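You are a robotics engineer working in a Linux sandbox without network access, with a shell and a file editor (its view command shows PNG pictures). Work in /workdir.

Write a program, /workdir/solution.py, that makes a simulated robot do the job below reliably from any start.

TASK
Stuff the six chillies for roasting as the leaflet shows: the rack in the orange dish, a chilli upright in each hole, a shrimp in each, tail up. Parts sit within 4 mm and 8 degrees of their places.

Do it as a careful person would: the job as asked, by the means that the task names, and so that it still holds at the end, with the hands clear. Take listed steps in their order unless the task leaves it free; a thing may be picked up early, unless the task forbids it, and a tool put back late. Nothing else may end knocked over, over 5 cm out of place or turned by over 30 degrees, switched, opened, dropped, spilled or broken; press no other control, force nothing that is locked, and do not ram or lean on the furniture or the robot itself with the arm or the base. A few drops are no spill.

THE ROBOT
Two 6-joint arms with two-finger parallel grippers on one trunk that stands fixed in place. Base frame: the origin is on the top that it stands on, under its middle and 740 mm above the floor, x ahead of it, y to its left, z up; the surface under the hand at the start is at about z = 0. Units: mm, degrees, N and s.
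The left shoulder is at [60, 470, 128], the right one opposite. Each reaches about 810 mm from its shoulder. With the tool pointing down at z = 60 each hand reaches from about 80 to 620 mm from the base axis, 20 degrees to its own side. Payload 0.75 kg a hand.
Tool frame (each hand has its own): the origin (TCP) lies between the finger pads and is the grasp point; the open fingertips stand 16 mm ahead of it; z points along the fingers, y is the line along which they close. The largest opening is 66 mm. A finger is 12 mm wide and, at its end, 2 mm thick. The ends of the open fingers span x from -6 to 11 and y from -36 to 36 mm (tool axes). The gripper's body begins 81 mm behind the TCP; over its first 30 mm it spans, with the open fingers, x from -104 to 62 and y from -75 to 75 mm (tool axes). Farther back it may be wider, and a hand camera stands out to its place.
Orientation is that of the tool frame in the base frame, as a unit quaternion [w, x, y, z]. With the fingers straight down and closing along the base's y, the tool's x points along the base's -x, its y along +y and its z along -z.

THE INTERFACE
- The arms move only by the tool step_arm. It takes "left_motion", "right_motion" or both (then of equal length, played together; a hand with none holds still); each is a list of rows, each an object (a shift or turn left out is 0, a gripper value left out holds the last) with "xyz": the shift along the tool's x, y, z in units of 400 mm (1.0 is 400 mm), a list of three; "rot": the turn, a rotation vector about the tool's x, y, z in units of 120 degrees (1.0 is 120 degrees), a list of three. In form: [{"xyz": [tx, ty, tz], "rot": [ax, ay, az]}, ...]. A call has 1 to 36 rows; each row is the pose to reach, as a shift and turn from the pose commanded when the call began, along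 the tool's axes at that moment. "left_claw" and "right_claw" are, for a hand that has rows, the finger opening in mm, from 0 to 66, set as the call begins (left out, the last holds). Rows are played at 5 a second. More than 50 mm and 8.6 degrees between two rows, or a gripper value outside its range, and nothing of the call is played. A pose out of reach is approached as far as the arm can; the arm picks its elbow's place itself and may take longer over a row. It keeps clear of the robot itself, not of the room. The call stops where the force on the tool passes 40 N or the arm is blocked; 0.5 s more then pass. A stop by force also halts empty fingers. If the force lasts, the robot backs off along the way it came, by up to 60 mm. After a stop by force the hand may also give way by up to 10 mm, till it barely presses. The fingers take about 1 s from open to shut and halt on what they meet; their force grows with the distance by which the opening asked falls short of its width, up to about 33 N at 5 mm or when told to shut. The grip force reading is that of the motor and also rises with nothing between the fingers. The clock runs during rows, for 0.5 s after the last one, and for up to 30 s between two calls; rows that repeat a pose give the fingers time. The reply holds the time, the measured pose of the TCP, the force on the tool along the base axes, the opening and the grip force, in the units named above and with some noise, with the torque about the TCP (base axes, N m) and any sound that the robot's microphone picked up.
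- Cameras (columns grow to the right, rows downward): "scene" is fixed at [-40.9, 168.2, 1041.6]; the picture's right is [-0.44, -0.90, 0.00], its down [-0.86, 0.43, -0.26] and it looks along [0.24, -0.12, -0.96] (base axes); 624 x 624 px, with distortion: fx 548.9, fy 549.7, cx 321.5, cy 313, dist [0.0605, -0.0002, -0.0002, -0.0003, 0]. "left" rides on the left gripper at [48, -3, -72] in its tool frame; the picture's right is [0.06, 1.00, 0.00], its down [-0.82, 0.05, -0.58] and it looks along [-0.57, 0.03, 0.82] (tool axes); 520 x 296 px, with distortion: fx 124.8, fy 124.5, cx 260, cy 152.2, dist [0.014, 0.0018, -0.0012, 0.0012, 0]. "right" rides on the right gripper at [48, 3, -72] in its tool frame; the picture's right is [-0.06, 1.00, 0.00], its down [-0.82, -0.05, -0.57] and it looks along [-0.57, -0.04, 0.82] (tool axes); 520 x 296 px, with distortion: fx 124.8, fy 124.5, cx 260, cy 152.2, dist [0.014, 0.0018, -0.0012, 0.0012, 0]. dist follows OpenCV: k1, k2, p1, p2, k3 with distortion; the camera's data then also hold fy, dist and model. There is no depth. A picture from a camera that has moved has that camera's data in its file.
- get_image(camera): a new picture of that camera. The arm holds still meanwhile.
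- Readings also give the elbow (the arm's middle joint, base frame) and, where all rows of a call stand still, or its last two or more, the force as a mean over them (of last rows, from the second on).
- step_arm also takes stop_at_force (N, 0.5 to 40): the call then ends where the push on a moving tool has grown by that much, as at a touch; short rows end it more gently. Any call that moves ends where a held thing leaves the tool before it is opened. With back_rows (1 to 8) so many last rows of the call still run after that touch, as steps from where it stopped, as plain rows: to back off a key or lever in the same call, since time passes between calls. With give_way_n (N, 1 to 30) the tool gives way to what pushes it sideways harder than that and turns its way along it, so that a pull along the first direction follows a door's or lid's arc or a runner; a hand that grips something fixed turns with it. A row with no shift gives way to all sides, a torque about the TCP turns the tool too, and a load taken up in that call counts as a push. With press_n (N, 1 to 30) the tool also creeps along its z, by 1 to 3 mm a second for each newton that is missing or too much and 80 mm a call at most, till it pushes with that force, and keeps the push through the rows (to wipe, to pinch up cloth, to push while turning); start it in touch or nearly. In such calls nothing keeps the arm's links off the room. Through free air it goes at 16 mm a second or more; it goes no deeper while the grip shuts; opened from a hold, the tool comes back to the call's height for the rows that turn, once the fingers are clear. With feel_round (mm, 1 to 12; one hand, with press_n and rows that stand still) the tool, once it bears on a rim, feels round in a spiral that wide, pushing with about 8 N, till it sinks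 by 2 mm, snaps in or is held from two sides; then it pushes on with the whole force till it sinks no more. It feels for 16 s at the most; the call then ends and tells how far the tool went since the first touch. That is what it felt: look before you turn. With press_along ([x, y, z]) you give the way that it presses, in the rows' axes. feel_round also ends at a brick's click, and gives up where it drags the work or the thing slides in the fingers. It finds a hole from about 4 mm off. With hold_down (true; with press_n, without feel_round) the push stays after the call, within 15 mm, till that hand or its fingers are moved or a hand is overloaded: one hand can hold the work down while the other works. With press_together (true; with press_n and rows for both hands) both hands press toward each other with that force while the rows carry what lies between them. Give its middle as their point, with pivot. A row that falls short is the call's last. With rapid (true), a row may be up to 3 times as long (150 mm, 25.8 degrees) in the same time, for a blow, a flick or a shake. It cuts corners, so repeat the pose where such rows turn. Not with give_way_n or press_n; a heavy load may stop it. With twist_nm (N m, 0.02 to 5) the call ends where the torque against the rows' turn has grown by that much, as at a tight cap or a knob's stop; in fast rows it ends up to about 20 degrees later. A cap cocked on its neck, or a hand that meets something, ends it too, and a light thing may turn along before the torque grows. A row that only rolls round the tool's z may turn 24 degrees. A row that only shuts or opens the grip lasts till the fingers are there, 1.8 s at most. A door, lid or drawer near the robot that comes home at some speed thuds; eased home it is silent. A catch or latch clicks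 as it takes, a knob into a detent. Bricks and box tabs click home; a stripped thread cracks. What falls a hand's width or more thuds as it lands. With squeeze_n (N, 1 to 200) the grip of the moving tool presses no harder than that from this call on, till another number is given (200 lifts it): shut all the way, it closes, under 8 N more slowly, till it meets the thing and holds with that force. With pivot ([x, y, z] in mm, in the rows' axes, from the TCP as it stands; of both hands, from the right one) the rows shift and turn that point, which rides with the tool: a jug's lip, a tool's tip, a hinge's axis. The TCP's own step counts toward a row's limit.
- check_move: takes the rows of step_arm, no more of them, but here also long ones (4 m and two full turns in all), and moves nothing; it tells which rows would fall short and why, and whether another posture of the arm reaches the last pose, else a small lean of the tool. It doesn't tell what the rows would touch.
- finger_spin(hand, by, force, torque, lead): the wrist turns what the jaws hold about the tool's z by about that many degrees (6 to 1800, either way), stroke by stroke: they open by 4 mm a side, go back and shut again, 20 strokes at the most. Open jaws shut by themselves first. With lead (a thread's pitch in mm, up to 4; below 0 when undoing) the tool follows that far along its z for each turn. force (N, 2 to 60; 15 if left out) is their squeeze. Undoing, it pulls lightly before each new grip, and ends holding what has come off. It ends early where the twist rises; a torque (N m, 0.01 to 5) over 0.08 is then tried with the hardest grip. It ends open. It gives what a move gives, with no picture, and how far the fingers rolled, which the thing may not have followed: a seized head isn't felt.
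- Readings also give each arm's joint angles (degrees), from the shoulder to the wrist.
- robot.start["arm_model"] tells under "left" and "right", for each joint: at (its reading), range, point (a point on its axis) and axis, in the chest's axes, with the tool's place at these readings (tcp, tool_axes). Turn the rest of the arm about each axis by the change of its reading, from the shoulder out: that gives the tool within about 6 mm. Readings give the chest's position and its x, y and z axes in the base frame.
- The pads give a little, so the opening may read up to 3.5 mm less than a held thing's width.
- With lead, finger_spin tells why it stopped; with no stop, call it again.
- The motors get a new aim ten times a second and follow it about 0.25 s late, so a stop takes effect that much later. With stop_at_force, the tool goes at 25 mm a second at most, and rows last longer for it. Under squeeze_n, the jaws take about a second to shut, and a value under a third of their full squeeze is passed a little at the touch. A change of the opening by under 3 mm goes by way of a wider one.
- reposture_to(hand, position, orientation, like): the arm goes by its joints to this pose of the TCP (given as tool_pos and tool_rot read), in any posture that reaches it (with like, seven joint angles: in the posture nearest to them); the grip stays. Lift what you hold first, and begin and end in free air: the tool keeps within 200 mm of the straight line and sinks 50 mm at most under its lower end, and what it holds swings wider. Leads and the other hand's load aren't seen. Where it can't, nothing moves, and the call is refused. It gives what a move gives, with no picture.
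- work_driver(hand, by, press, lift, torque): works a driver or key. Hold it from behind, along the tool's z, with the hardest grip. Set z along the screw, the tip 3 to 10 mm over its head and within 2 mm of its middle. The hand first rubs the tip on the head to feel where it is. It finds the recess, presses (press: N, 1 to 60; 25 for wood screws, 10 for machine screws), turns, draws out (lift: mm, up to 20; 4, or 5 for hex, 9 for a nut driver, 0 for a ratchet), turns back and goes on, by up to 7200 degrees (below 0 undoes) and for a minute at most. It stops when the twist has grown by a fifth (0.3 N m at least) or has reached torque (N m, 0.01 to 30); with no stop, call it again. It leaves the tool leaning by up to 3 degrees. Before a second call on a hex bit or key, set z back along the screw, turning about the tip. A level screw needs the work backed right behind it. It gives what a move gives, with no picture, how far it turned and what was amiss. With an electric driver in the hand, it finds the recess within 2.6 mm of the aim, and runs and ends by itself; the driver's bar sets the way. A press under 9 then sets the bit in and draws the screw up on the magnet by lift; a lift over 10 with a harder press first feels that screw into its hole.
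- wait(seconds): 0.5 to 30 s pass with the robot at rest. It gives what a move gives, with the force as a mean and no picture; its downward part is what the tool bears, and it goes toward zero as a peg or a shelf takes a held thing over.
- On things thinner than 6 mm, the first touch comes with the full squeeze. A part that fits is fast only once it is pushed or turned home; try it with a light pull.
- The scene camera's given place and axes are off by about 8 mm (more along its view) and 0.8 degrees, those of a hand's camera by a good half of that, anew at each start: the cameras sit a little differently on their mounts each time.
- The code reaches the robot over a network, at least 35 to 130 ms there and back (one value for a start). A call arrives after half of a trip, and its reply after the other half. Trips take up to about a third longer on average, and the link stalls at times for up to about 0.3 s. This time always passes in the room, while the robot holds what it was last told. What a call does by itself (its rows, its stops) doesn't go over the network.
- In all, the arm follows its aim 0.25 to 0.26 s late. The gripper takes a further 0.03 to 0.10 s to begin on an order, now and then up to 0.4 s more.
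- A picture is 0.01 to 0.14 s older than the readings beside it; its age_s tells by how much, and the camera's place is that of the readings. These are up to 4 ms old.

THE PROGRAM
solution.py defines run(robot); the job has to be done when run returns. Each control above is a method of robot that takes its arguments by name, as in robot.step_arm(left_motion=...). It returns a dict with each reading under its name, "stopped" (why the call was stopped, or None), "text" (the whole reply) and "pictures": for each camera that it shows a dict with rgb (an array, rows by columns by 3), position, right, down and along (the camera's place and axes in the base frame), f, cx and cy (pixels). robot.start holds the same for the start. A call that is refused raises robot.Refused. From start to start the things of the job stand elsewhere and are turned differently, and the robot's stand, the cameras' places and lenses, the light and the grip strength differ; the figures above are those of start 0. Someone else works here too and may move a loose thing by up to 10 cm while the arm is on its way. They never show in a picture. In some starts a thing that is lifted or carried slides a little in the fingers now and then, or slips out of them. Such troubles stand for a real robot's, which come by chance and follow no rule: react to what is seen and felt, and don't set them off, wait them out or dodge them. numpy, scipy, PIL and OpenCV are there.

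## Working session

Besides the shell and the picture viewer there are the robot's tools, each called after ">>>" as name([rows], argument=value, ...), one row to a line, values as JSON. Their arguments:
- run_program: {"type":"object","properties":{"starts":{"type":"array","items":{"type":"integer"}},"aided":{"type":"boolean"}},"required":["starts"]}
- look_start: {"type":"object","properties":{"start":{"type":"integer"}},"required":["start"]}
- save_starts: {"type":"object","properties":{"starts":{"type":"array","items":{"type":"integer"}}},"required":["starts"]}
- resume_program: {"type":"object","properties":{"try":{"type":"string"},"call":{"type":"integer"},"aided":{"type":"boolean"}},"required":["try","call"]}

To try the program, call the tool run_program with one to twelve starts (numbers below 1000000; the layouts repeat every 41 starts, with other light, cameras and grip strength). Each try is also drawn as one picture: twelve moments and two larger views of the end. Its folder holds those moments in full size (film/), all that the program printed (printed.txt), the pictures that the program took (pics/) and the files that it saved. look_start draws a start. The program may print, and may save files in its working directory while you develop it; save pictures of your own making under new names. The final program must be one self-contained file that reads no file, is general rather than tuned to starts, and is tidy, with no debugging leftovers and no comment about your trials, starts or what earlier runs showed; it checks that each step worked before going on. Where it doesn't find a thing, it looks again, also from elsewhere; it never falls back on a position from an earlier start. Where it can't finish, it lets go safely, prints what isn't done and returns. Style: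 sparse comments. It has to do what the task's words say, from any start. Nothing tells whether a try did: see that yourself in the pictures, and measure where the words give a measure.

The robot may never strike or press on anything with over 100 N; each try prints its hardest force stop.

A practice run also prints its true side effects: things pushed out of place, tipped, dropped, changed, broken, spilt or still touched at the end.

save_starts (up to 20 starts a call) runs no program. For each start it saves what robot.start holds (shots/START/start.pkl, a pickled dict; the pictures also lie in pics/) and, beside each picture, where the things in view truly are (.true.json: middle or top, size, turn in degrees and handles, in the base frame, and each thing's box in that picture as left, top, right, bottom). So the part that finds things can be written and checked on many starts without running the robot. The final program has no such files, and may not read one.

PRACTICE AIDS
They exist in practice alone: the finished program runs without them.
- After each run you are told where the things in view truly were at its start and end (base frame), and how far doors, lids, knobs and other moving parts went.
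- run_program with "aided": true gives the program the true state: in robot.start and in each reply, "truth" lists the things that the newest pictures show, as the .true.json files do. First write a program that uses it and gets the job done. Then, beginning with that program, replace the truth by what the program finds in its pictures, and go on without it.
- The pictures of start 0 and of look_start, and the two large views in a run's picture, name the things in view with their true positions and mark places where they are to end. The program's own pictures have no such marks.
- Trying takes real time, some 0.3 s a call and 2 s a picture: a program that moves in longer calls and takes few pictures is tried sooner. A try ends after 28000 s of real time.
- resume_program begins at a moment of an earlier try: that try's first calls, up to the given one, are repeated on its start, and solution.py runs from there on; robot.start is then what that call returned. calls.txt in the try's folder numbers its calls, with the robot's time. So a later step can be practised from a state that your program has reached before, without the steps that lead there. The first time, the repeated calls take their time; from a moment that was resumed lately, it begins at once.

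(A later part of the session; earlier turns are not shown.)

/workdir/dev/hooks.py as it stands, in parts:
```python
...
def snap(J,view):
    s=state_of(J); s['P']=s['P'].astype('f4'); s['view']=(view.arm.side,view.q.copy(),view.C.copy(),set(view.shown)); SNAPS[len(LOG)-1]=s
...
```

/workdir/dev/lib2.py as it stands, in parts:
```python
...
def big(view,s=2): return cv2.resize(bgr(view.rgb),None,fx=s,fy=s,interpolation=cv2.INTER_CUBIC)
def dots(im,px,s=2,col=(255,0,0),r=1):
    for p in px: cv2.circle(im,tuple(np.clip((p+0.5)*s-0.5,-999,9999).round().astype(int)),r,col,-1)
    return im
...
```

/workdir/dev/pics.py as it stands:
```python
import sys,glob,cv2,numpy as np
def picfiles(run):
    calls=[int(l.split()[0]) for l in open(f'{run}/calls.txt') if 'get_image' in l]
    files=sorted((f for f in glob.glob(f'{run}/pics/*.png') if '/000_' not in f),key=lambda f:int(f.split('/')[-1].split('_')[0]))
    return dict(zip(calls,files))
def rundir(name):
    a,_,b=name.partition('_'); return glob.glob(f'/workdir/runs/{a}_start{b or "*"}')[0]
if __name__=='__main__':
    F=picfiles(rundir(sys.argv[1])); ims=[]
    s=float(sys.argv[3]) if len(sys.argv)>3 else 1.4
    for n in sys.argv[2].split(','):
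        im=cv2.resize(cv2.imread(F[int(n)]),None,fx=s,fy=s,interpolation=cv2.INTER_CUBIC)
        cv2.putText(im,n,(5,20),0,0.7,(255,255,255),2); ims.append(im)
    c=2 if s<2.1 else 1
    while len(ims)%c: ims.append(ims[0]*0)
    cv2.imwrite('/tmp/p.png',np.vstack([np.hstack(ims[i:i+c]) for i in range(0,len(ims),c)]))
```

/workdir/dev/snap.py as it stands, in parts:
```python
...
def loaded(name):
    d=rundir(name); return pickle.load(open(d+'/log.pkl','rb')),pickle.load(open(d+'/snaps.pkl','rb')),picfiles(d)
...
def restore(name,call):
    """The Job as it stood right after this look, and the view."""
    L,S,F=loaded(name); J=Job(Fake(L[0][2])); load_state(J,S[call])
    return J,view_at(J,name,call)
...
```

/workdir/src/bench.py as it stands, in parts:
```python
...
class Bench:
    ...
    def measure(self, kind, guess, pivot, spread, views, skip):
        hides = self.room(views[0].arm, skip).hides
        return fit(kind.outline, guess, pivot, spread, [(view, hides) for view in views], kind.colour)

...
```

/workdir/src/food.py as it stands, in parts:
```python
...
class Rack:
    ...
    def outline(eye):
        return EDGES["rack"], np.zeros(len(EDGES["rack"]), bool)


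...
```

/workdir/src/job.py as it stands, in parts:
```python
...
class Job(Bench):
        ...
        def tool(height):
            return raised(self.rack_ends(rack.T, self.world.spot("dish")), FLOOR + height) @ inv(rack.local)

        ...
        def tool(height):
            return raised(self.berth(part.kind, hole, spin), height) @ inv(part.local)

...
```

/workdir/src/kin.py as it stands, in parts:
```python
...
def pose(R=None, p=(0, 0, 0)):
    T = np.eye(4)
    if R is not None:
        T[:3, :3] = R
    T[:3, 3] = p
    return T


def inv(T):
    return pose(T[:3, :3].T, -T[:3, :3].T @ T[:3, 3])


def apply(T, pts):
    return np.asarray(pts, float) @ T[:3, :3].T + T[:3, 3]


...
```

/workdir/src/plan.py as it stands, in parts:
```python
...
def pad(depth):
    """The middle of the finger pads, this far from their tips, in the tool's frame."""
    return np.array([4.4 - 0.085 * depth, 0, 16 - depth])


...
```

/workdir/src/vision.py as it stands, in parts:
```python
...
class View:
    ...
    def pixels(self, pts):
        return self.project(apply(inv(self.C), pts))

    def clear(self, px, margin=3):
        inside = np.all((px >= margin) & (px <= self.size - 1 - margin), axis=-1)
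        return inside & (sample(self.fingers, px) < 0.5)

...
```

>>> run_program(starts=[2,3,5,17], aided=true)

```text
start 2: the program ran to its end; ended at 559 s after 297 calls; force stops 0; side effects: shell is still touched; picture: runs/020_start2/film.png
truly, at the start (base frame, mm): roasting dish middle [250.0, 39.0, 13.0], turned -91.0 degrees; chilli rack middle [418.0, 41.0, 35.0], turned -99.0 degrees; hollow chilli middle [261.0, 420.0, 21.0], turned -168.0 degrees; whole shrimp middle [180.0, -265.0, 16.0], turned -160.0 degrees; hollow chilli middle [221.0, 311.0, 21.0], turned 178.0 degrees; whole shrimp middle [205.0, -379.0, 16.0], turned -174.0 degrees; hollow chilli middle [330.0, 394.0, 21.0], turned 175.0 degrees; whole shrimp middle [252.0, -250.0, 16.0], turned -177.0 degrees; hollow chilli middle [290.0, 286.0, 21.0], turned -171.0 degrees; whole shrimp middle [277.0, -363.0, 16.0], turned -163.0 degrees; hollow chilli middle [400.0, 369.0, 21.0], turned -169.0 degrees; whole shrimp middle [325.0, -234.0, 16.0], turned -161.0 degrees; hollow chilli middle [359.0, 260.0, 21.0], turned -180.0 degrees; whole shrimp middle [349.0, -347.0, 16.0], turned -172.0 degrees; chilli board middle [310.0, 340.0, 4.0], turned -110.0 degrees; shrimp board middle [265.0, -306.0, 4.0], turned -78.0 degrees
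truly, at the end (base frame, mm): roasting dish middle [250.0, 39.0, 13.0], turned -91.0 degrees; chilli rack middle [252.0, 42.0, 39.0], turned -91.0 degrees; hollow chilli middle [280.0, -16.0, 40.0], turned -49.0 degrees; whole shrimp middle [180.0, -265.0, 16.0], turned -160.0 degrees; hollow chilli middle [280.0, 41.0, 40.0], turned -38.0 degrees; whole shrimp middle [205.0, -379.0, 16.0], turned -174.0 degrees; hollow chilli middle [282.0, 97.0, 40.0], turned 170.0 degrees; whole shrimp middle [252.0, -250.0, 16.0], turned -177.0 degrees; hollow chilli middle [290.0, 288.0, 97.0], turned -172.0 degrees; whole shrimp middle [277.0, -363.0, 16.0], turned -163.0 degrees; hollow chilli middle [221.0, -15.0, 40.0], turned -119.0 degrees; whole shrimp middle [325.0, -234.0, 16.0], turned -161.0 degrees; hollow chilli middle [222.0, 42.0, 40.0], turned -63.0 degrees; whole shrimp middle [349.0, -347.0, 16.0], turned -172.0 degrees; chilli board middle [310.0, 340.0, 4.0], turned -110.0 degrees; shrimp board middle [265.0, -306.0, 4.0], turned -78.0 degrees
Setback: a chilli isn't where it was.
Setback: the chilli isn't seen in the fingers.
Setback: the chilli isn't seen in the fingers.
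Setback: the chilli isn't seen in the fingers.
Setback: the chilli isn't seen in the fingers.
Setback: the chilli isn't seen in the fingers.
Setback: the chilli isn't seen in the fingers.
calls 298 t 558.9

start 3: the program ran to its end; ended at 759 s after 423 calls; force stops 0; side effects: prawn is still touched; picture: runs/020_start3/film.png
truly, at the start (base frame, mm): roasting dish middle [273.0, 72.0, 13.0], turned -105.0 degrees; chilli rack middle [442.0, 82.0, 35.0], turned -89.0 degrees; hollow chilli middle [184.0, 462.0, 21.0], turned -152.0 degrees; whole shrimp middle [268.0, -183.0, 16.0], turned -170.0 degrees; hollow chilli middle [174.0, 347.0, 21.0], turned -166.0 degrees; whole shrimp middle [271.0, -298.0, 16.0], turned 176.0 degrees; hollow chilli middle [258.0, 455.0, 21.0], turned -169.0 degrees; whole shrimp middle [342.0, -181.0, 16.0], turned 173.0 degrees; hollow chilli middle [247.0, 340.0, 21.0], turned -155.0 degrees; whole shrimp middle [345.0, -297.0, 16.0], turned -173.0 degrees; hollow chilli middle [332.0, 449.0, 21.0], turned -153.0 degrees; whole shrimp middle [416.0, -179.0, 16.0], turned -171.0 degrees; hollow chilli middle [321.0, 333.0, 21.0], turned -164.0 degrees; whole shrimp middle [419.0, -295.0, 16.0], turned 178.0 degrees; chilli board middle [253.0, 398.0, 4.0], turned -95.0 degrees; shrimp board middle [343.0, -239.0, 4.0], turned -88.0 degrees
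truly, at the end (base frame, mm): roasting dish middle [273.0, 72.0, 13.0], turned -105.0 degrees; chilli rack middle [273.0, 74.0, 39.0], turned -105.0 degrees; hollow chilli middle [244.0, 81.0, 40.0], turned 28.0 degrees; whole shrimp middle [267.0, -182.0, 16.0], turned -171.0 degrees; hollow chilli middle [260.0, 137.0, 40.0], turned -106.0 degrees; whole shrimp middle [272.0, -298.0, 88.0], turned 176.0 degrees; hollow chilli middle [302.0, 66.0, 40.0], turned -36.0 degrees; whole shrimp middle [341.0, -180.0, 16.0], turned 172.0 degrees; hollow chilli middle [230.0, 27.0, 40.0], turned -59.0 degrees; whole shrimp middle [344.0, -296.0, 16.0], turned -174.0 degrees; hollow chilli middle [286.0, 12.0, 40.0], turned -112.0 degrees; whole shrimp middle [415.0, -179.0, 16.0], turned -172.0 degrees; hollow chilli middle [316.0, 121.0, 40.0], turned 166.0 degrees; whole shrimp middle [418.0, -295.0, 16.0], turned 177.0 degrees; shrimp board middle [342.0, -238.0, 4.0], turned -89.0 degrees; chilli board middle [253.0, 398.0, 4.0], turned -95.0 degrees
Setback: the chilli left the fingers.
Setback: the rack isn't seen.
Setback: the chilli doesn't stand in its place.
Setback: a chilli isn't where it was.
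Setback: the shrimp isn't seen in the fingers.
Setback: the shrimp isn't seen in the fingers.
Setback: the shrimp isn't seen in the fingers.
Setback: the shrimp isn't seen in the fingers.
Setback: the shrimp isn't seen in the fingers.
calls 424 t 759.2

start 5: the program ran to its end; ended at 241 s after 132 calls; force stops 0; side effects: shell is still touched; picture: runs/020_start5/film.png
truly, at the start (base frame, mm): roasting dish middle [216.0, 123.0, 13.0], turned -112.0 degrees; chilli rack middle [423.0, 94.0, 35.0], turned -102.0 degrees; hollow chilli middle [256.0, 458.0, 21.0], turned -144.0 degrees; whole shrimp middle [184.0, -112.0, 16.0], turned 176.0 degrees; hollow chilli middle [263.0, 342.0, 21.0], turned -158.0 degrees; whole shrimp middle [160.0, -225.0, 16.0], turned 162.0 degrees; hollow chilli middle [330.0, 463.0, 21.0], turned -161.0 degrees; whole shrimp middle [256.0, -127.0, 16.0], turned 159.0 degrees; hollow chilli middle [337.0, 347.0, 21.0], turned -147.0 degrees; whole shrimp middle [233.0, -241.0, 16.0], turned 173.0 degrees; hollow chilli middle [404.0, 467.0, 21.0], turned -145.0 degrees; whole shrimp middle [329.0, -142.0, 16.0], turned 175.0 degrees; hollow chilli middle [411.0, 352.0, 21.0], turned -156.0 degrees; whole shrimp middle [305.0, -256.0, 16.0], turned 164.0 degrees; shrimp board middle [244.0, -184.0, 4.0], turned -102.0 degrees; chilli board middle [333.0, 405.0, 4.0], turned -86.0 degrees
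truly, at the end (base frame, mm): roasting dish middle [216.0, 123.0, 13.0], turned -112.0 degrees; chilli rack middle [215.0, 122.0, 39.0], turned -112.0 degrees; hollow chilli middle [256.0, 456.0, 97.0], turned -145.0 degrees; whole shrimp middle [184.0, -112.0, 16.0], turned 176.0 degrees; hollow chilli middle [263.0, 342.0, 21.0], turned -158.0 degrees; whole shrimp middle [160.0, -225.0, 16.0], turned 162.0 degrees; hollow chilli middle [330.0, 463.0, 21.0], turned -161.0 degrees; whole shrimp middle [256.0, -127.0, 16.0], turned 159.0 degrees; hollow chilli middle [337.0, 347.0, 21.0], turned -147.0 degrees; whole shrimp middle [233.0, -241.0, 16.0], turned 173.0 degrees; hollow chilli middle [404.0, 467.0, 21.0], turned -145.0 degrees; whole shrimp middle [329.0, -142.0, 16.0], turned 175.0 degrees; hollow chilli middle [411.0, 352.0, 21.0], turned -156.0 degrees; whole shrimp middle [305.0, -256.0, 16.0], turned 164.0 degrees; chilli board middle [333.0, 405.0, 4.0], turned -86.0 degrees; shrimp board middle [244.0, -184.0, 4.0], turned -102.0 degrees
Setback: the chilli isn't seen in the fingers.
Setback: the chilli isn't seen in the fingers.
Setback: the chilli isn't seen in the fingers.
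Setback: the chilli isn't seen in the fingers.
Setback: the chilli isn't seen in the fingers.
calls 133 t 240.8

start 17: the program ran to its end; ended at 184 s after 120 calls; force stops 1, the hardest at 42 N; side effects: chilli rack is still touched; picture: runs/020_start17/film.png
truly, at the start (base frame, mm): roasting dish middle [216.0, 76.0, 13.0], turned -86.0 degrees; chilli rack middle [385.0, 44.0, 35.0], turned -95.0 degrees; hollow chilli middle [258.0, 421.0, 21.0], turned -147.0 degrees; whole shrimp middle [121.0, -171.0, 16.0], turned -178.0 degrees; hollow chilli middle [258.0, 305.0, 21.0], turned -161.0 degrees; whole shrimp middle [110.0, -287.0, 16.0], turned 168.0 degrees; hollow chilli middle [332.0, 421.0, 21.0], turned -164.0 degrees; whole shrimp middle [195.0, -179.0, 16.0], turned 165.0 degrees; hollow chilli middle [332.0, 305.0, 21.0], turned -150.0 degrees; whole shrimp middle [183.0, -294.0, 16.0], turned 179.0 degrees; hollow chilli middle [406.0, 422.0, 21.0], turned -148.0 degrees; whole shrimp middle [268.0, -186.0, 16.0], turned -179.0 degrees; hollow chilli middle [406.0, 306.0, 21.0], turned -159.0 degrees; whole shrimp middle [257.0, -302.0, 16.0], turned 170.0 degrees; chilli leaflet middle [572.0, 67.0, 133.0], turned -91.0 degrees; shrimp board middle [189.0, -237.0, 4.0], turned -96.0 degrees
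truly, at the end (base frame, mm): roasting dish middle [216.0, 76.0, 13.0], turned -86.0 degrees; chilli rack middle [218.0, 75.0, 116.0], turned -86.0 degrees; hollow chilli middle [258.0, 421.0, 21.0], turned -147.0 degrees; whole shrimp middle [121.0, -171.0, 16.0], turned -178.0 degrees; hollow chilli middle [258.0, 305.0, 21.0], turned -161.0 degrees; whole shrimp middle [110.0, -287.0, 16.0], turned 168.0 degrees; hollow chilli middle [332.0, 421.0, 21.0], turned -164.0 degrees; whole shrimp middle [195.0, -179.0, 16.0], turned 165.0 degrees; hollow chilli middle [332.0, 305.0, 21.0], turned -150.0 degrees; whole shrimp middle [183.0, -294.0, 16.0], turned 179.0 degrees; hollow chilli middle [406.0, 422.0, 21.0], turned -148.0 degrees; whole shrimp middle [268.0, -186.0, 16.0], turned -179.0 degrees; hollow chilli middle [406.0, 306.0, 21.0], turned -159.0 degrees; whole shrimp middle [257.0, -302.0, 16.0], turned 170.0 degrees; shrimp board middle [189.0, -237.0, 4.0], turned -96.0 degrees; chilli board middle [332.0, 363.0, 4.0], turned -90.0 degrees
Setback: the rack doesn't go into the dish.
Setback: the rack doesn't go into the dish.
Setback: the rack doesn't go into the dish.
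Setback: the left arm was stopped: stopped in row 2 (left hand): the force on the tool passed its limit at 42 N (the readings are from after the stop); the commanded pose is now the measured one.
Setback: the rack doesn't go into the dish.
calls 121 t 184.1
```

```bash
cd /workdir; tail -n 45 runs/020_start5/trace.txt | cut -c1-220; echo; grep -n "lower_rack" runs/020_start17/trace.txt | head -2; sed -n '/lift_rack/,$p' runs/020_start17/trace.txt | head -50 | cut -c1-220
```

```text
 113   208s  withdraw left 0
 114   210s fill chilli 2
 114   210s  deliver left 2
 114   210s   confirm left rack
 114   210s   best_stop Stop(score=0.0, hole=2, spin=250, drop=3)
 114   210s   stand left 2 250 3
 115   215s    travel left [ 49.  13. 105.  51.  64.  70.] 0.3s
 116   215s    look left [230.1  70.  119.7] ra[3.  2.5 0. ] sh[5.3 2.  0.7]  0.0s
 116   215s    held False [225.4  62.2  92.3] err [2.4 1.2 2.3] tilt 3.9/3 yaw -132/-150.0 c:n26,q0.51,2mm,1d c:n32,q0.57,3mm,2d
 117   217s    travel left [ 49.  10. 102.  49.  68.  74.] 0.1s
 118   217s    look left [229.6  68.3 151.5] ra[3.  2.4 0. ] sh[5.3 2.  0.7]  0.0s
 118   217s    held False [225.   60.5 124.1] err [3.  1.5 2.1] tilt 4.1/3 yaw -132/-150.0 c:n26,q0.54,2mm,2d c:n26,q0.54,4mm,3d
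 119   219s    travel left [49.  8. 99. 48. 71. 78.] 0.1s
 120   219s    look left [230.1  67.2 182.9] ra[3.  2.5 0. ] sh[5.3 2.  0.7]  0.0s
 120   219s    held False [225.5  59.3 155.5] err [3.5 1.3 2.5] tilt 4.2/3 yaw -132/-151.0 c:n26,q0.50,2mm,1d c:n29,q0.52,4mm,3d
 121   224s    travel left [ 34.  -5. 133. -24.  79. 144.] 0.2s
 122   224s    look left [260.8 434.2  81.1] ch[-0.   1.9 -0. ]  0.0s
 122   224s    held False [256.6 459.2  67.3] err [ 0.6  2.2 -0.7] tilt 80.7/82 yaw -81/-145.0 c:n26,q0.49,3mm,2d c:n27,q0.44,3mm,2d
 122   224s    SETBACK in stand the chilli isn't seen in the fingers
 122   224s   SETBACK in deliver the chilli isn't seen in the fingers
 122   224s  SETBACK in fill the chilli isn't seen in the fingers
 122   224s recover
 122   224s  withdraw left 0
 123   226s fill chilli 2
 123   226s  deliver left 2
 123   226s   confirm left rack
 123   226s   best_stop Stop(score=0.0, hole=2, spin=250, drop=3)
 123   226s   stand left 2 250 3
 124   231s    travel left [ 49.  13. 105.  51.  64.  70.] 0.3s
 125   231s    look left [225.8  71.1 120.8] ra[3.  2.4 0. ] sh[5.3 2.  0.7]  0.0s
 125   231s    held False [221.2  63.2  93.4] err [3.2 1.2 2.4] tilt 4.3/3 yaw -132/-150.0 c:n26,q0.51,2mm,1d c:n32,q0.50,4mm,3d
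 126   233s    travel left [ 49.  10. 102.  49.  68.  74.] 0.1s
 127   233s    look left [227.4  69.4 150.9] ra[3.  2.4 0. ] sh[5.3 2.  0.7]  0.0s
 127   233s    held False [222.8  61.6 123.5] err [2.8 0.6 2.5] tilt 4.2/3 yaw -132/-150.0 c:n26,q0.50,2mm,1d c:n32,q0.56,3mm,2d
 128   234s    travel left [49.  8. 99. 48. 71. 78.] 0.1s
 129   234s    look left [227.9  69.8 182.8] ra[3.  2.4 0. ] sh[5.3 2.  0.7]  0.0s
 129   234s    held False [223.3  61.9 155.5] err [3.3 0.9 2.5] tilt 4.3/3 yaw -132/-150.0 c:n26,q0.50,2mm,1d c:n26,q0.54,3mm,2d
 130   239s    travel left [ 34.  -5. 133. -24.  79. 144.] 0.2s
 131   239s    look left [260.6 431.6  81. ] ch[-0.   1.8 -0. ]  0.0s
 131   239s    held False [256.2 456.5  67.1] err [ 0.2  2.5 -0.9] tilt 80.6/82 yaw -80/-144.0 c:n26,q0.52,2mm,2d c:n27,q0.50,3mm,2d
 131   239s    SETBACK in stand the chilli isn't seen in the fingers
 131   239s   SETBACK in deliver the chilli isn't seen in the fingers
 131   239s  SETBACK in fill the chilli isn't seen in the fingers
 131   239s recover
 131   239s  withdraw left 0

72:  55   113s  lower_rack left
86:  66   124s   SETBACK in lower_rack the rack doesn't go into the dish
  45    93s  lift_rack
  45    93s   plan_rack Plan(0,left,None) 0.2s
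  45    93s   close_on left <rack None [383.5  46.7   0. ]> @[-3.4  0.  46.1] _ _
  46    98s    travel right [  2. -23. 115.  -4.  87.   2.] 0.2s
  47   102s    travel left [ 52.  40.  55.   3.  85. -43.] 0.1s
  48   102s    look left [381.5  41.1  94.1] ra[-1.2  2.6 -0.2] sh[-3.1  2.9  0.1]  0.1s
  49   104s    grip 48 -> 48.1
  50   105s    reach [383.5  43.2  66.1] miss [-0.   1.3 -0.4] F [ 0.  -0.7  1.7] o 48.1
  53   109s    reach [383.5  43.2  46.1] miss [-0.3  0.2  0.4] F [-2.1  3.1 -0.7] o 48.1
  54   111s    grip 0 200 -> 31.0
  55   113s   reach [384.1  42.7  94.4] miss [ 0.5  0.6 -1.9] F [ 1.8 -1.4 -4.3] o 28.2
  55   113s  lower_rack left
  56   113s   look left [384.6  43.2  92.6]  0.0s
  56   113s   held True [384.8  46.3  84.6] err [-2.2  3.3  3.6] tilt 0.6/0 yaw 85/-95.0 r:n84,q0.75,3mm,0d r:n84,q0.79,4mm,0d
  56   113s   peer left dish _
  57   114s    travel left [ 53.  35.  55.   3.  91. -32.] 0.1s
  58   114s    look left [356.3  45.2 147.9] di[-0.7  3.4 -0.1]  0.0s
  59   117s   travel left [ 67.  17.  94.   3.  70. -19.] 0.1s
  61   119s   reach [215.6  76.4  83. ] miss [-0.6 -0.2 -1.1] F [ 0.2  3.2 -4.2] o 28.1
  62   119s   look left [215.   76.2  81.9]  0.0s
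  62   119s   held True [214.6  79.4  73.8] err [-2.4  4.4  3.8] tilt 0.4/1 yaw 94/-86.0 r:n84,q0.76,0mm,0d r:n84,q0.76,0mm,0d
  63   120s   reach [215.7  76.2  77.1] miss [0.4 0.7 0.1] F [-0.6  0.8 -3.4] o 28.1
  64   122s   reach [215.7  76.2  57.1] miss [ 0.4  1.  -0.3] F [ 0.2 -1.1 -1.3] o 28.1
  65   123s   reach [215.7  76.2  46.1] miss [ 0.9 -0.4  5.2] F [-1.2  2.7  9.6] o 27.7
  66   124s   reach [216.6  75.8  99.3] miss [ 0.6  0.1 -0.2] F [ 0.  -0.2 -5.1] o 27.7
  66   124s   SETBACK in lower_rack the rack doesn't go into the dish
  66   124s  SETBACK in seat_rack the rack doesn't go into the dish
  66   124s recover
  66   124s  withdraw left 0
  67   126s seat_rack
  67   126s  lower_rack left
  68   126s   look left [217.3  75.8 127.9]  0.0s
  68   126s   held True [217.   78.9 119.7] err [-2.   4.9  3.7] tilt 1.3/0 yaw 95/-85.0 r:n84,q0.71,1mm,1d r:n84,q0.69,1mm,1d
  68   126s   peer left dish _
  69   128s    travel left [ 48.  20.  80.   5.  81. -39.] 0.2s
  70   128s    look left [355.7 128.2 142.8] di[-0.7  3.2 -0.1]  0.0s
  71   130s   travel left [ 66.  17.  95.   5.  69. -20.] 0.1s
  72   131s   reach [215.7  76.4  83.3] miss [ 0.4  0.  -0.1] F [-0.1 -0.1 -1.2] o 27.7
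  73   131s   look left [216.1  76.4  83.2]  0.0s
  73   131s   held True [215.6  78.9  74.7] err [-1.4  4.9  3.7] tilt 0.4/1 yaw 94/-86.0 r:n84,q0.76,0mm,1d r:n82,q0.78,1mm,1d
  74   132s   reach [215.9  76.7  77.5] miss [-0.2 -0.5 -0.8] F [-0.5 -0.1 -1.3] o 27.7
  75   134s   reach [215.9  76.7  57.5] miss [-0.4  0.4 -0. ] F [-0.7 -0.3 -2. ] o 27.7
  76   135s   reach [215.9  76.7  46.5] miss [ 0.6 -1.2  5.3] F [-3.2  2.8 11.7] o 27.7
  77   137s   reach [216.5  75.6  99.8] miss [0.1 0.4 0. ] F [ 0.2 -0.7 -4.5] o 27.7
  77   137s   SETBACK in lower_rack the rack doesn't go into the dish
  77   137s  SETBACK in seat_rack the rack doesn't go into the dish
  77   137s recover
  77   137s  withdraw left 0
  78   138s seat_rack
  78   138s  lower_rack left
```

```bash
cd /workdir; export OMP_NUM_THREADS=1; grep -n -B8 -A3 "STOPPED" runs/020_start17/trace.txt | cut -c1-200 | head -30; cat > /tmp/a.py <<'E'
exec(open('/workdir/dev/snap.py').read())
ims=[]
for name,call in (('020_5',116),('020_5',122),('020_2',296),('020_3',422)):
    L,S,F=loaded(name); call=max(k for k in S if k<=call)
    J,v=restore(name,call); p=v.arm.held
    T=v.arm.tool(v.q)@p.local
    e,_=p.kind.outline(apply(inv(T),v.C[:3,3])); px=v.pixels(apply(T,e[:,0])); ok=v.clear(px,2)
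    im=big(v,4); dots(im,px[ok],4,(255,0,0)); dots(im,px[~ok],4,(0,0,255))
    ims.append(im[380:1184,640:1440])
cv2.imwrite('/tmp/p.png',np.vstack([np.hstack(ims[:2]),np.hstack(ims[2:])]))
E
python3 /tmp/a.py
```

```text
133-  92   154s    travel left [ 61.  24.  67. -16.  78. -22.] 0.1s
134-  93   154s    look left [358.5  47.3 193.2] di[-0.7  3.2 -0.1]  0.0s
135-  94   156s   travel left [ 65.  16.  96.   7.  67. -22.] 0.1s
136-  95   157s   reach [215.9  76.7  83.6] miss [-1.6  0.4 -0.2] F [ 0.4 -0.1 -2. ] o 27.8
137-  96   157s   look left [214.4  77.1  83.3]  0.0s
138-  96   157s   held True [213.7  79.5  74.8] err [-2.3  4.5  3.8] tilt 0.2/1 yaw 94/-86.0 r:n80,q0.79,0mm,0d r:n80,q0.88,0mm,0d
139-  98   159s   reach [216.   76.8  77.5] miss [-0.  -0.3 -1.1] F [-0.6  0.8 -3.7] o 27.8
140-  99   161s   reach [216.   76.8  57.5] miss [ 1.1 -1.4  5.2] F [-1.5  0.9  6.9] o 28.1
141: 105   167s   STOPPED stopped in row 2 (left hand): the force on the tool passed its limit at 42 N (the readings are from after the stop); the commanded pose is now the measured one
142- 105   167s   SETBACK in lower_rack the left arm was stopped: stopped in row 2 (left hand): the force on the tool passed its limit at 42 N (the readings are from after the stop); the commanded pos
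143- 105   167s  SETBACK in seat_rack the left arm was stopped: stopped in row 2 (left hand): the force on the tool passed its limit at 42 N (the readings are from after the stop); the commanded pose 
144- 105   167s recover
```

View /tmp/p.png

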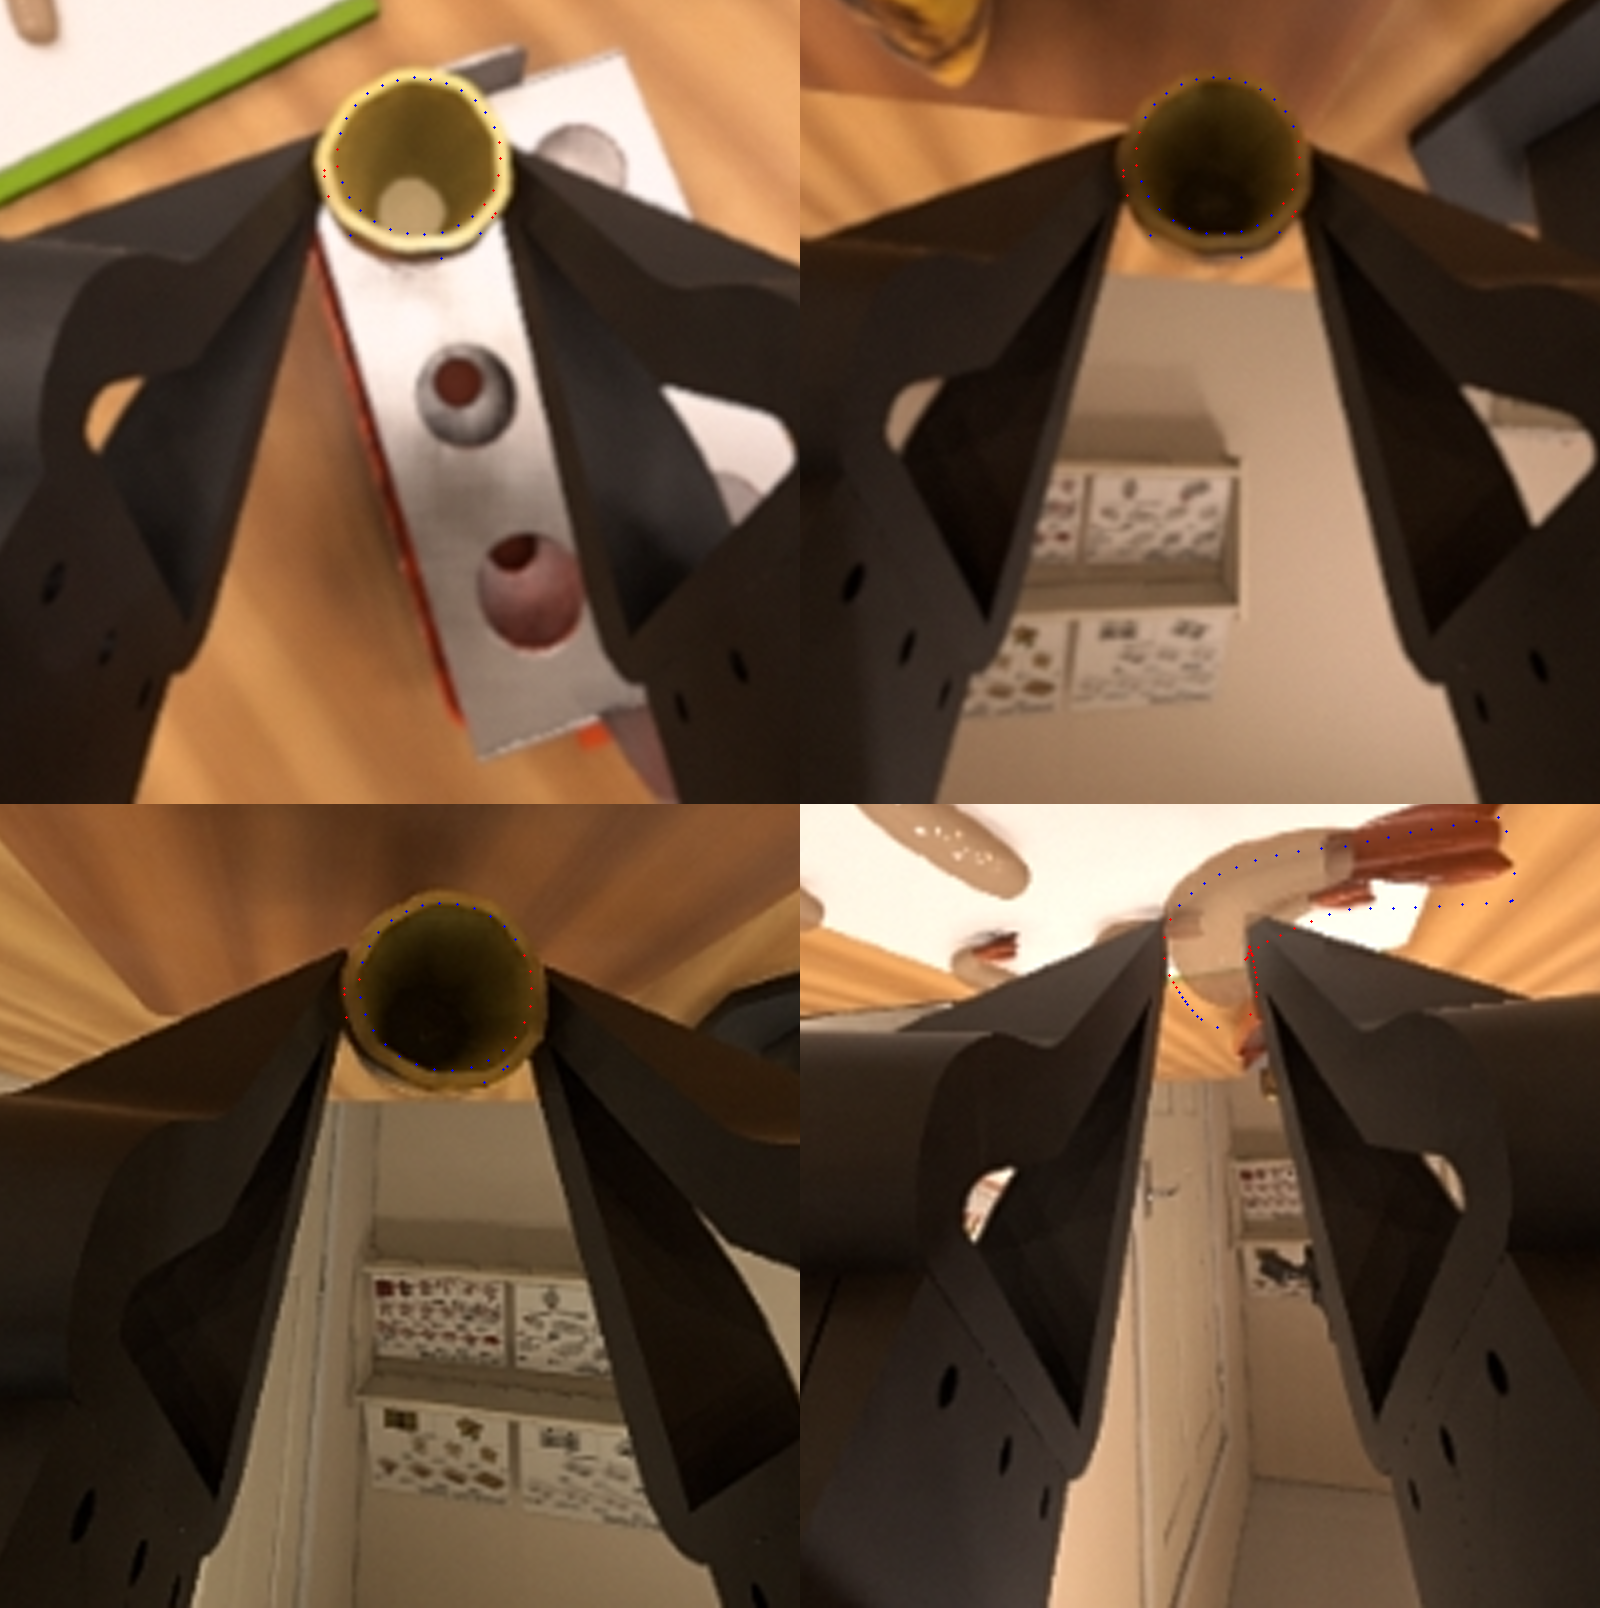

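```bash
cd /workdir; export OMP_NUM_THREADS=1; grep -n "fill shrimp" runs/020_start3/trace.txt | head -1; sed -n '/fill shrimp/,$p' runs/020_start3/trace.txt | head -48 | cut -c1-230; grep -n "SETBACK" runs/020_start3/trace.txt | head -12 | cut -c1-150
```

```text
546: 369   644s fill shrimp 0
 369   644s fill shrimp 0
 369   644s  fetch shrimp 0
 369   644s   search shrimp
 369   644s   plan_fetch Plan(-38,right,<shrimp None [ 276.2 -297.5   16.4]>) 1.4s
 369   644s   close_on right <shrimp None [ 276.2 -297.5   16.4]> @[  0.6 -12.3  42.8] _ _
 370   649s    travel left [ -0. -23. 115.   0.  89.   2.] 0.2s
 371   654s    travel right [   5.  -11.  148.   65.   51. -123.] 0.2s
 372   654s    look right [ 290.4 -310.2   75.4] sh[ 5.6  1.4 -0.4]  0.0s
 372   654s    review shrimp 6 [ 276.1 -297.3   16.4] err [5.1 0.7 0.4] tilt 92.1/92 yaw 175/176.0 s:n71,q0.96,0mm,0d 0.1s
 373   655s    grip 36 -> 36.0
 374   657s    reach [ 292.6 -310.    48.3] miss [-0.6 -0.8 -0.2] F [-0.4 -0.6  1.2] o 36.0
 375   658s    reach [ 292.6 -310.    28.3] miss [ 0.2 -0.4 -0.4] F [-0.2 -0.1  1.2] o 36.0
 376   661s    grip 0 12 -> 16.4
 377   662s   reach [ 293.3 -311.    75.3] miss [ 0.9 -0.1  0.3] F [ 0.5  1.1 -1.4] o 16.4
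 378   662s   look right [ 294.4 -311.    75.5] sh[6.6 0.5 0.6]  0.0s
 378   662s   held False [ 278.3 -297.5   64.6] err [5.3 1.5 0.6] tilt 92.0/92 yaw 175/175.0 s:n38,q0.74,1mm,1d s:n38,q0.76,2mm,2d
 378   662s  deliver right 0
 378   662s   confirm right rack
 378   662s   best_stop Stop(score=np.float64(-16.99158028019813), hole=0, spin=0, drop=21)
 378   662s   stand right 0 0 21
 379   670s    travel right [ 61.  30.  78.  33.  29. 144.] 0.4s
 380   670s    look right [315.1 110.3 133.1] ch[ 4.4 -0.1 -0.1]  0.0s
 380   670s    held False [334.8 117.3 121.9] err [ 4.8  1.3 -0.1] tilt 1.7/2 yaw -15/-15.0 s:n38,q0.76,1mm,0d s:n38,q0.74,1mm,1d
 381   672s    travel right [ 61.  28.  75.  29.  33. 148.] 0.1s
 382   672s    look right [318.9 110.5 166.8] ch[ 4.4 -0.1 -0.1]  0.0s
 382   672s    held False [338.7 117.5 155.6] err [ 5.7  1.5 -0.4] tilt 1.8/2 yaw -15/-15.0 s:n37,q0.70,1mm,0d s:n37,q0.73,0mm,0d
 383   673s    travel right [ 61.  27.  71.  26.  38. 152.] 0.1s
 384   673s    look right [317.6 109.7 197.9] ch[ 4.4 -0.1 -0.1]  0.0s
 384   673s    held False [337.4 116.6 186.8] err [ 5.4  1.6 -0.2] tilt 1.9/2 yaw -15/-15.0 s:n38,q0.74,1mm,1d s:n38,q0.74,1mm,2d
 385   681s    travel right [   5.  -11.  148.   65.   50. -122.] 0.2s
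 386   681s    look right [ 293.  -310.4   75.4] sh[6.6 0.5 0.6]  0.0s
 386   681s    held False [ 276.8 -296.9   64.4] err [4.8 2.1 0.4] tilt 92.0/92 yaw 175/175.0 s:n38,q0.76,1mm,1d s:n38,q0.76,1mm,1d
 386   681s    SETBACK in stand the shrimp isn't seen in the fingers
 386   681s   SETBACK in deliver the shrimp isn't seen in the fingers
 386   681s  SETBACK in fill the shrimp isn't seen in the fingers
 386   681s recover
 386   681s  withdraw right 0
 387   682s fill shrimp 0
 387   682s  deliver right 0
 387   682s   confirm right rack
 387   682s   best_stop Stop(score=np.float64(-16.594021353488603), hole=0, spin=0, drop=21)
 387   682s   stand right 0 0 21
 388   689s    travel right [ 61.  30.  78.  33.  29. 144.] 0.2s
 389   689s    look right [316.1 110.7 132.6] ch[ 4.4 -0.  -0. ]  0.0s
 389   689s    held False [335.8 117.7 121.4] err [ 4.8  0.7 -0.6] tilt 1.7/2 yaw -14/-15.0 s:n37,q0.76,2mm,3d s:n38,q0.74,2mm,4d
 390   691s    travel right [ 61.  28.  75.  29.  33. 148.] 0.1s
 391   691s    look right [320.  109.2 166.5] ch[ 4.4 -0.  -0. ]  0.0s
 391   691s    held False [339.8 116.1 155.4] err [ 4.8  1.1 -0.6] tilt 1.7/2 yaw -15/-15.0 s:n37,q0.68,2mm,3d s:n38,q0.68,1mm,4d
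157: 123   208s     SETBACK in reach the chilli left the fingers
158: 123   208s    SETBACK in stand the chilli left the fingers
159: 123   208s   SETBACK in deliver the chilli left the fingers
160: 123   208s  SETBACK in fill the chilli left the fingers
176: 135   230s    SETBACK in inspect the rack isn't seen
177: 135   230s   SETBACK in inspect the rack isn't seen
178: 135   230s  SETBACK in fill the rack isn't seen
192: 145   253s    SETBACK in inspect the chilli doesn't stand in its place
193: 145   253s   SETBACK in inspect the chilli doesn't stand in its place
194: 145   253s  SETBACK in fill the chilli doesn't stand in its place
349: 235   412s    SETBACK in close_on a chilli isn't where it was
350: 235   412s   SETBACK in fetch a chilli isn't where it was
```

```bash
cd /workdir; sed -n '132,200p' runs/020_start3/trace.txt | cut -c1-210
```

```text
 101   171s fill chilli 2
 101   171s  fetch chilli 2
 101   171s   search chilli
 101   171s   plan_fetch Plan(-0,left,<chilli None [177.2 339.9  22.3]>) 4.4s
 101   171s   close_on left <chilli None [177.2 339.9  22.3]> @[-3.8 -0.  69. ] _ _
 102   181s    travel left [ 71.  -2. 132. -16.  83. -20.] 0.2s
 103   181s    look left [172.2 316.   78.7] ch[ 4.6  0.2 -0. ]  0.0s
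 103   181s    review chilli 6 [178.8 348.2  21.2] err [4.8 1.2 0.2] tilt 81.2/81 yaw -100/-166.0 r:n182,q0.99,0mm,0d c:n62,q0.92,1mm,1d c:n56,q0.64,5mm,5d 0.1s
 104   182s    grip 52 -> 52.1
 105   184s    reach [173.3 316.7  50.1] miss [-0.3  0.4  0.1] F [0.  0.5 0.7] o 52.1
 106   185s    reach [173.3 316.7  30.1] miss [-0.4  0.  -0.1] F [ 0.4 -1.6  1.2] o 52.1
 107   188s    grip 0 15 -> 33.5
 108   189s   reach [172.6 317.5  76.8] miss [ 0.9 -0.1 -0.3] F [ 0.5  0.3 -1.4] o 33.5
 109   189s   look left [173.5 317.4  76.5] ch[ 4.7  0.2 -0.1]  0.0s
 109   189s   held True [179.9 349.2  68.7] err [ 5.9  2.2 -0.3] tilt 78.3/81 yaw -98/-166.0 c:n47,q0.87,3mm,3d c:n46,q0.91,3mm,5d
 109   189s  deliver left 2
 109   189s   confirm left rack
 109   189s   best_stop Stop(score=0.0, hole=2, spin=270, drop=3)
 109   189s   stand left 2 270 3
 110   193s    travel left [ 52.  16.  99.  48.  46. -80.] 0.2s
 111   193s    look left [289.2  10.9 125.9] ra[5.6 1.2 0.2] sh[ 5.7  1.2 -0.4]  0.0s
 111   193s    held True [291.7   4.6  91.6] err [ 5.7 -4.4 -0.4] tilt 16.4/5 yaw -104/-123.0 c:n46,q0.65,1mm,1d c:n60,q0.72,14mm,15d
 112   195s    reach [289.6   7.  122.8] miss [-0.5  0.2 -0.6] F [-1.2  2.  -0.7] o 33.6
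 118   202s    reach [289.6   7.   91.8] miss [-1.9  0.4 -1.4] F [-0.1  1.7  0.2] o 29.4
 123   208s     lose left
 123   208s     SETBACK in reach the chilli left the fingers
 123   208s    SETBACK in stand the chilli left the fingers
 123   208s   SETBACK in deliver the chilli left the fingers
 123   208s  SETBACK in fill the chilli left the fingers
 123   208s recover
 123   208s  withdraw left 35
 124   210s fill chilli 2
 124   210s   inspect 2
 125   211s    grip 66 -> 66.2
 126   212s    travel left [ 54.  21.  82.  26.  66. -65.] 0.1s
 127   212s    look left [296.7  18.9 140.8] sh[ 5.7  1.3 -0.4] DOUBT rack 0.1s
 128   217s    travel left [ 73.  21.  81. -25.  66.  70.] 0.2s
 129   217s    look left [285.7  13.2 144.7] sh[ 5.7  1.3 -0.4] DOUBT rack 0.1s
 130   220s    travel left [ 63.  45.  37.   0. 102.   3.] 0.2s
 131   220s    look left [306.8 -13.8 136.8] sh[ 5.7  1.3 -0.4] DOUBT rack 0.1s
 132   224s    travel left [ 60.  33.  58.  12.  90. -91.] 0.1s
 133   224s    look left [283.5   6.2 142. ] DOUBT rack 0.0s
 134   230s    travel left [ 67.  33.  58. -12.  90.  96.] 0.2s
 135   230s    look left [300.8  16.6 143.9] ra[ 4.5 -2.5  0.2] sh[ 5.7  1.4 -0.4]  0.0s
 135   230s    SETBACK in inspect the rack isn't seen
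 135   230s   SETBACK in inspect the rack isn't seen
 135   230s  SETBACK in fill the rack isn't seen
 135   230s recover
 135   230s fill chilli 2
 135   230s   inspect 2
 136   236s    travel left [ 54.  21.  82.  26.  66. -65.] 0.2s
 137   236s    look left [295.   17.8 142.8] sh[ 5.7  1.4 -0.4] DOUBT rack 0.0s
 138   240s    travel left [ 73.  21.  82. -25.  66.  70.] 0.1s
 139   240s    look left [283.2  11.6 148. ] ra[ 4.4 -2.3  0.2] sh[ 5.7  1.4 -0.4]  0.0s
 140   243s    travel left [ 63.  45.  37.   0. 102.   3.] 0.2s
 141   243s    look left [304.7 -14.1 137.2] sh[ 5.7  1.4 -0.4]  0.0s
 142   247s    travel left [ 60.  33.  58.  12.  90. -91.] 0.1s
 143   247s    look left [282.2   5.7 142.7] ra[ 4.4 -2.   0.2]  0.0s
 144   253s    travel left [ 67.  33.  58. -12.  90.  96.] 0.2s
 145   253s    look left [300.2  16.1 144.3] ra[ 4.4 -1.8  0.2] sh[ 5.6  1.4 -0.4]  0.0s
 145   253s    SETBACK in inspect the chilli doesn't stand in its place
 145   253s   SETBACK in inspect the chilli doesn't stand in its place
 145   253s  SETBACK in fill the chilli doesn't stand in its place
 145   253s recover
 145   253s fill chilli 2
 145   253s  fetch chilli 2
 145   253s   search chilli
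 146   257s    travel left [ 22. -29. 135.   0.  75.  24.] 0.1s
 147   257s    look left [243.7 398.7 139.5] ch[ 4.4  0.1 -0. ] ra[ 4.6 -1.6  0.2]  0.0s
```

```bash
cd /workdir; export OMP_NUM_THREADS=1; cat > /tmp/a.py <<'E'
exec(open('/workdir/dev/snap.py').read())
ims=[]
for name,call in (('020_3',109),('020_3',111),('020_3',378),('020_3',380)):
    J,v=restore(name,call); arm=v.arm; p=arm.held
    tool=arm.tool(v.q); pivot=tool@pose(None,pad(p.hold.depth))
    im=big(v,5)
    for spread,col in (([2, 4, 2, 1.5, 0.7, 1.5],(255,0,0)), ([5, 14, 5, 5, 1, 5],(0,200,0))):
        f=J.measure(p.kind,tool@p.local,pivot,spread,[v],[p]); T=f.T
        e,_=p.kind.outline(apply(inv(T),v.C[:3,3])); px=v.pixels(apply(T,e[:,0])); ok=v.clear(px,2)
        dots(im,px[ok],5,col,2)
    ims.append(im[380:980,900:1700])
cv2.imwrite('/tmp/p.png',np.vstack([np.hstack(ims[:2]),np.hstack(ims[2:])]))
E
python3 /tmp/a.py
```

```text
(no output)
```

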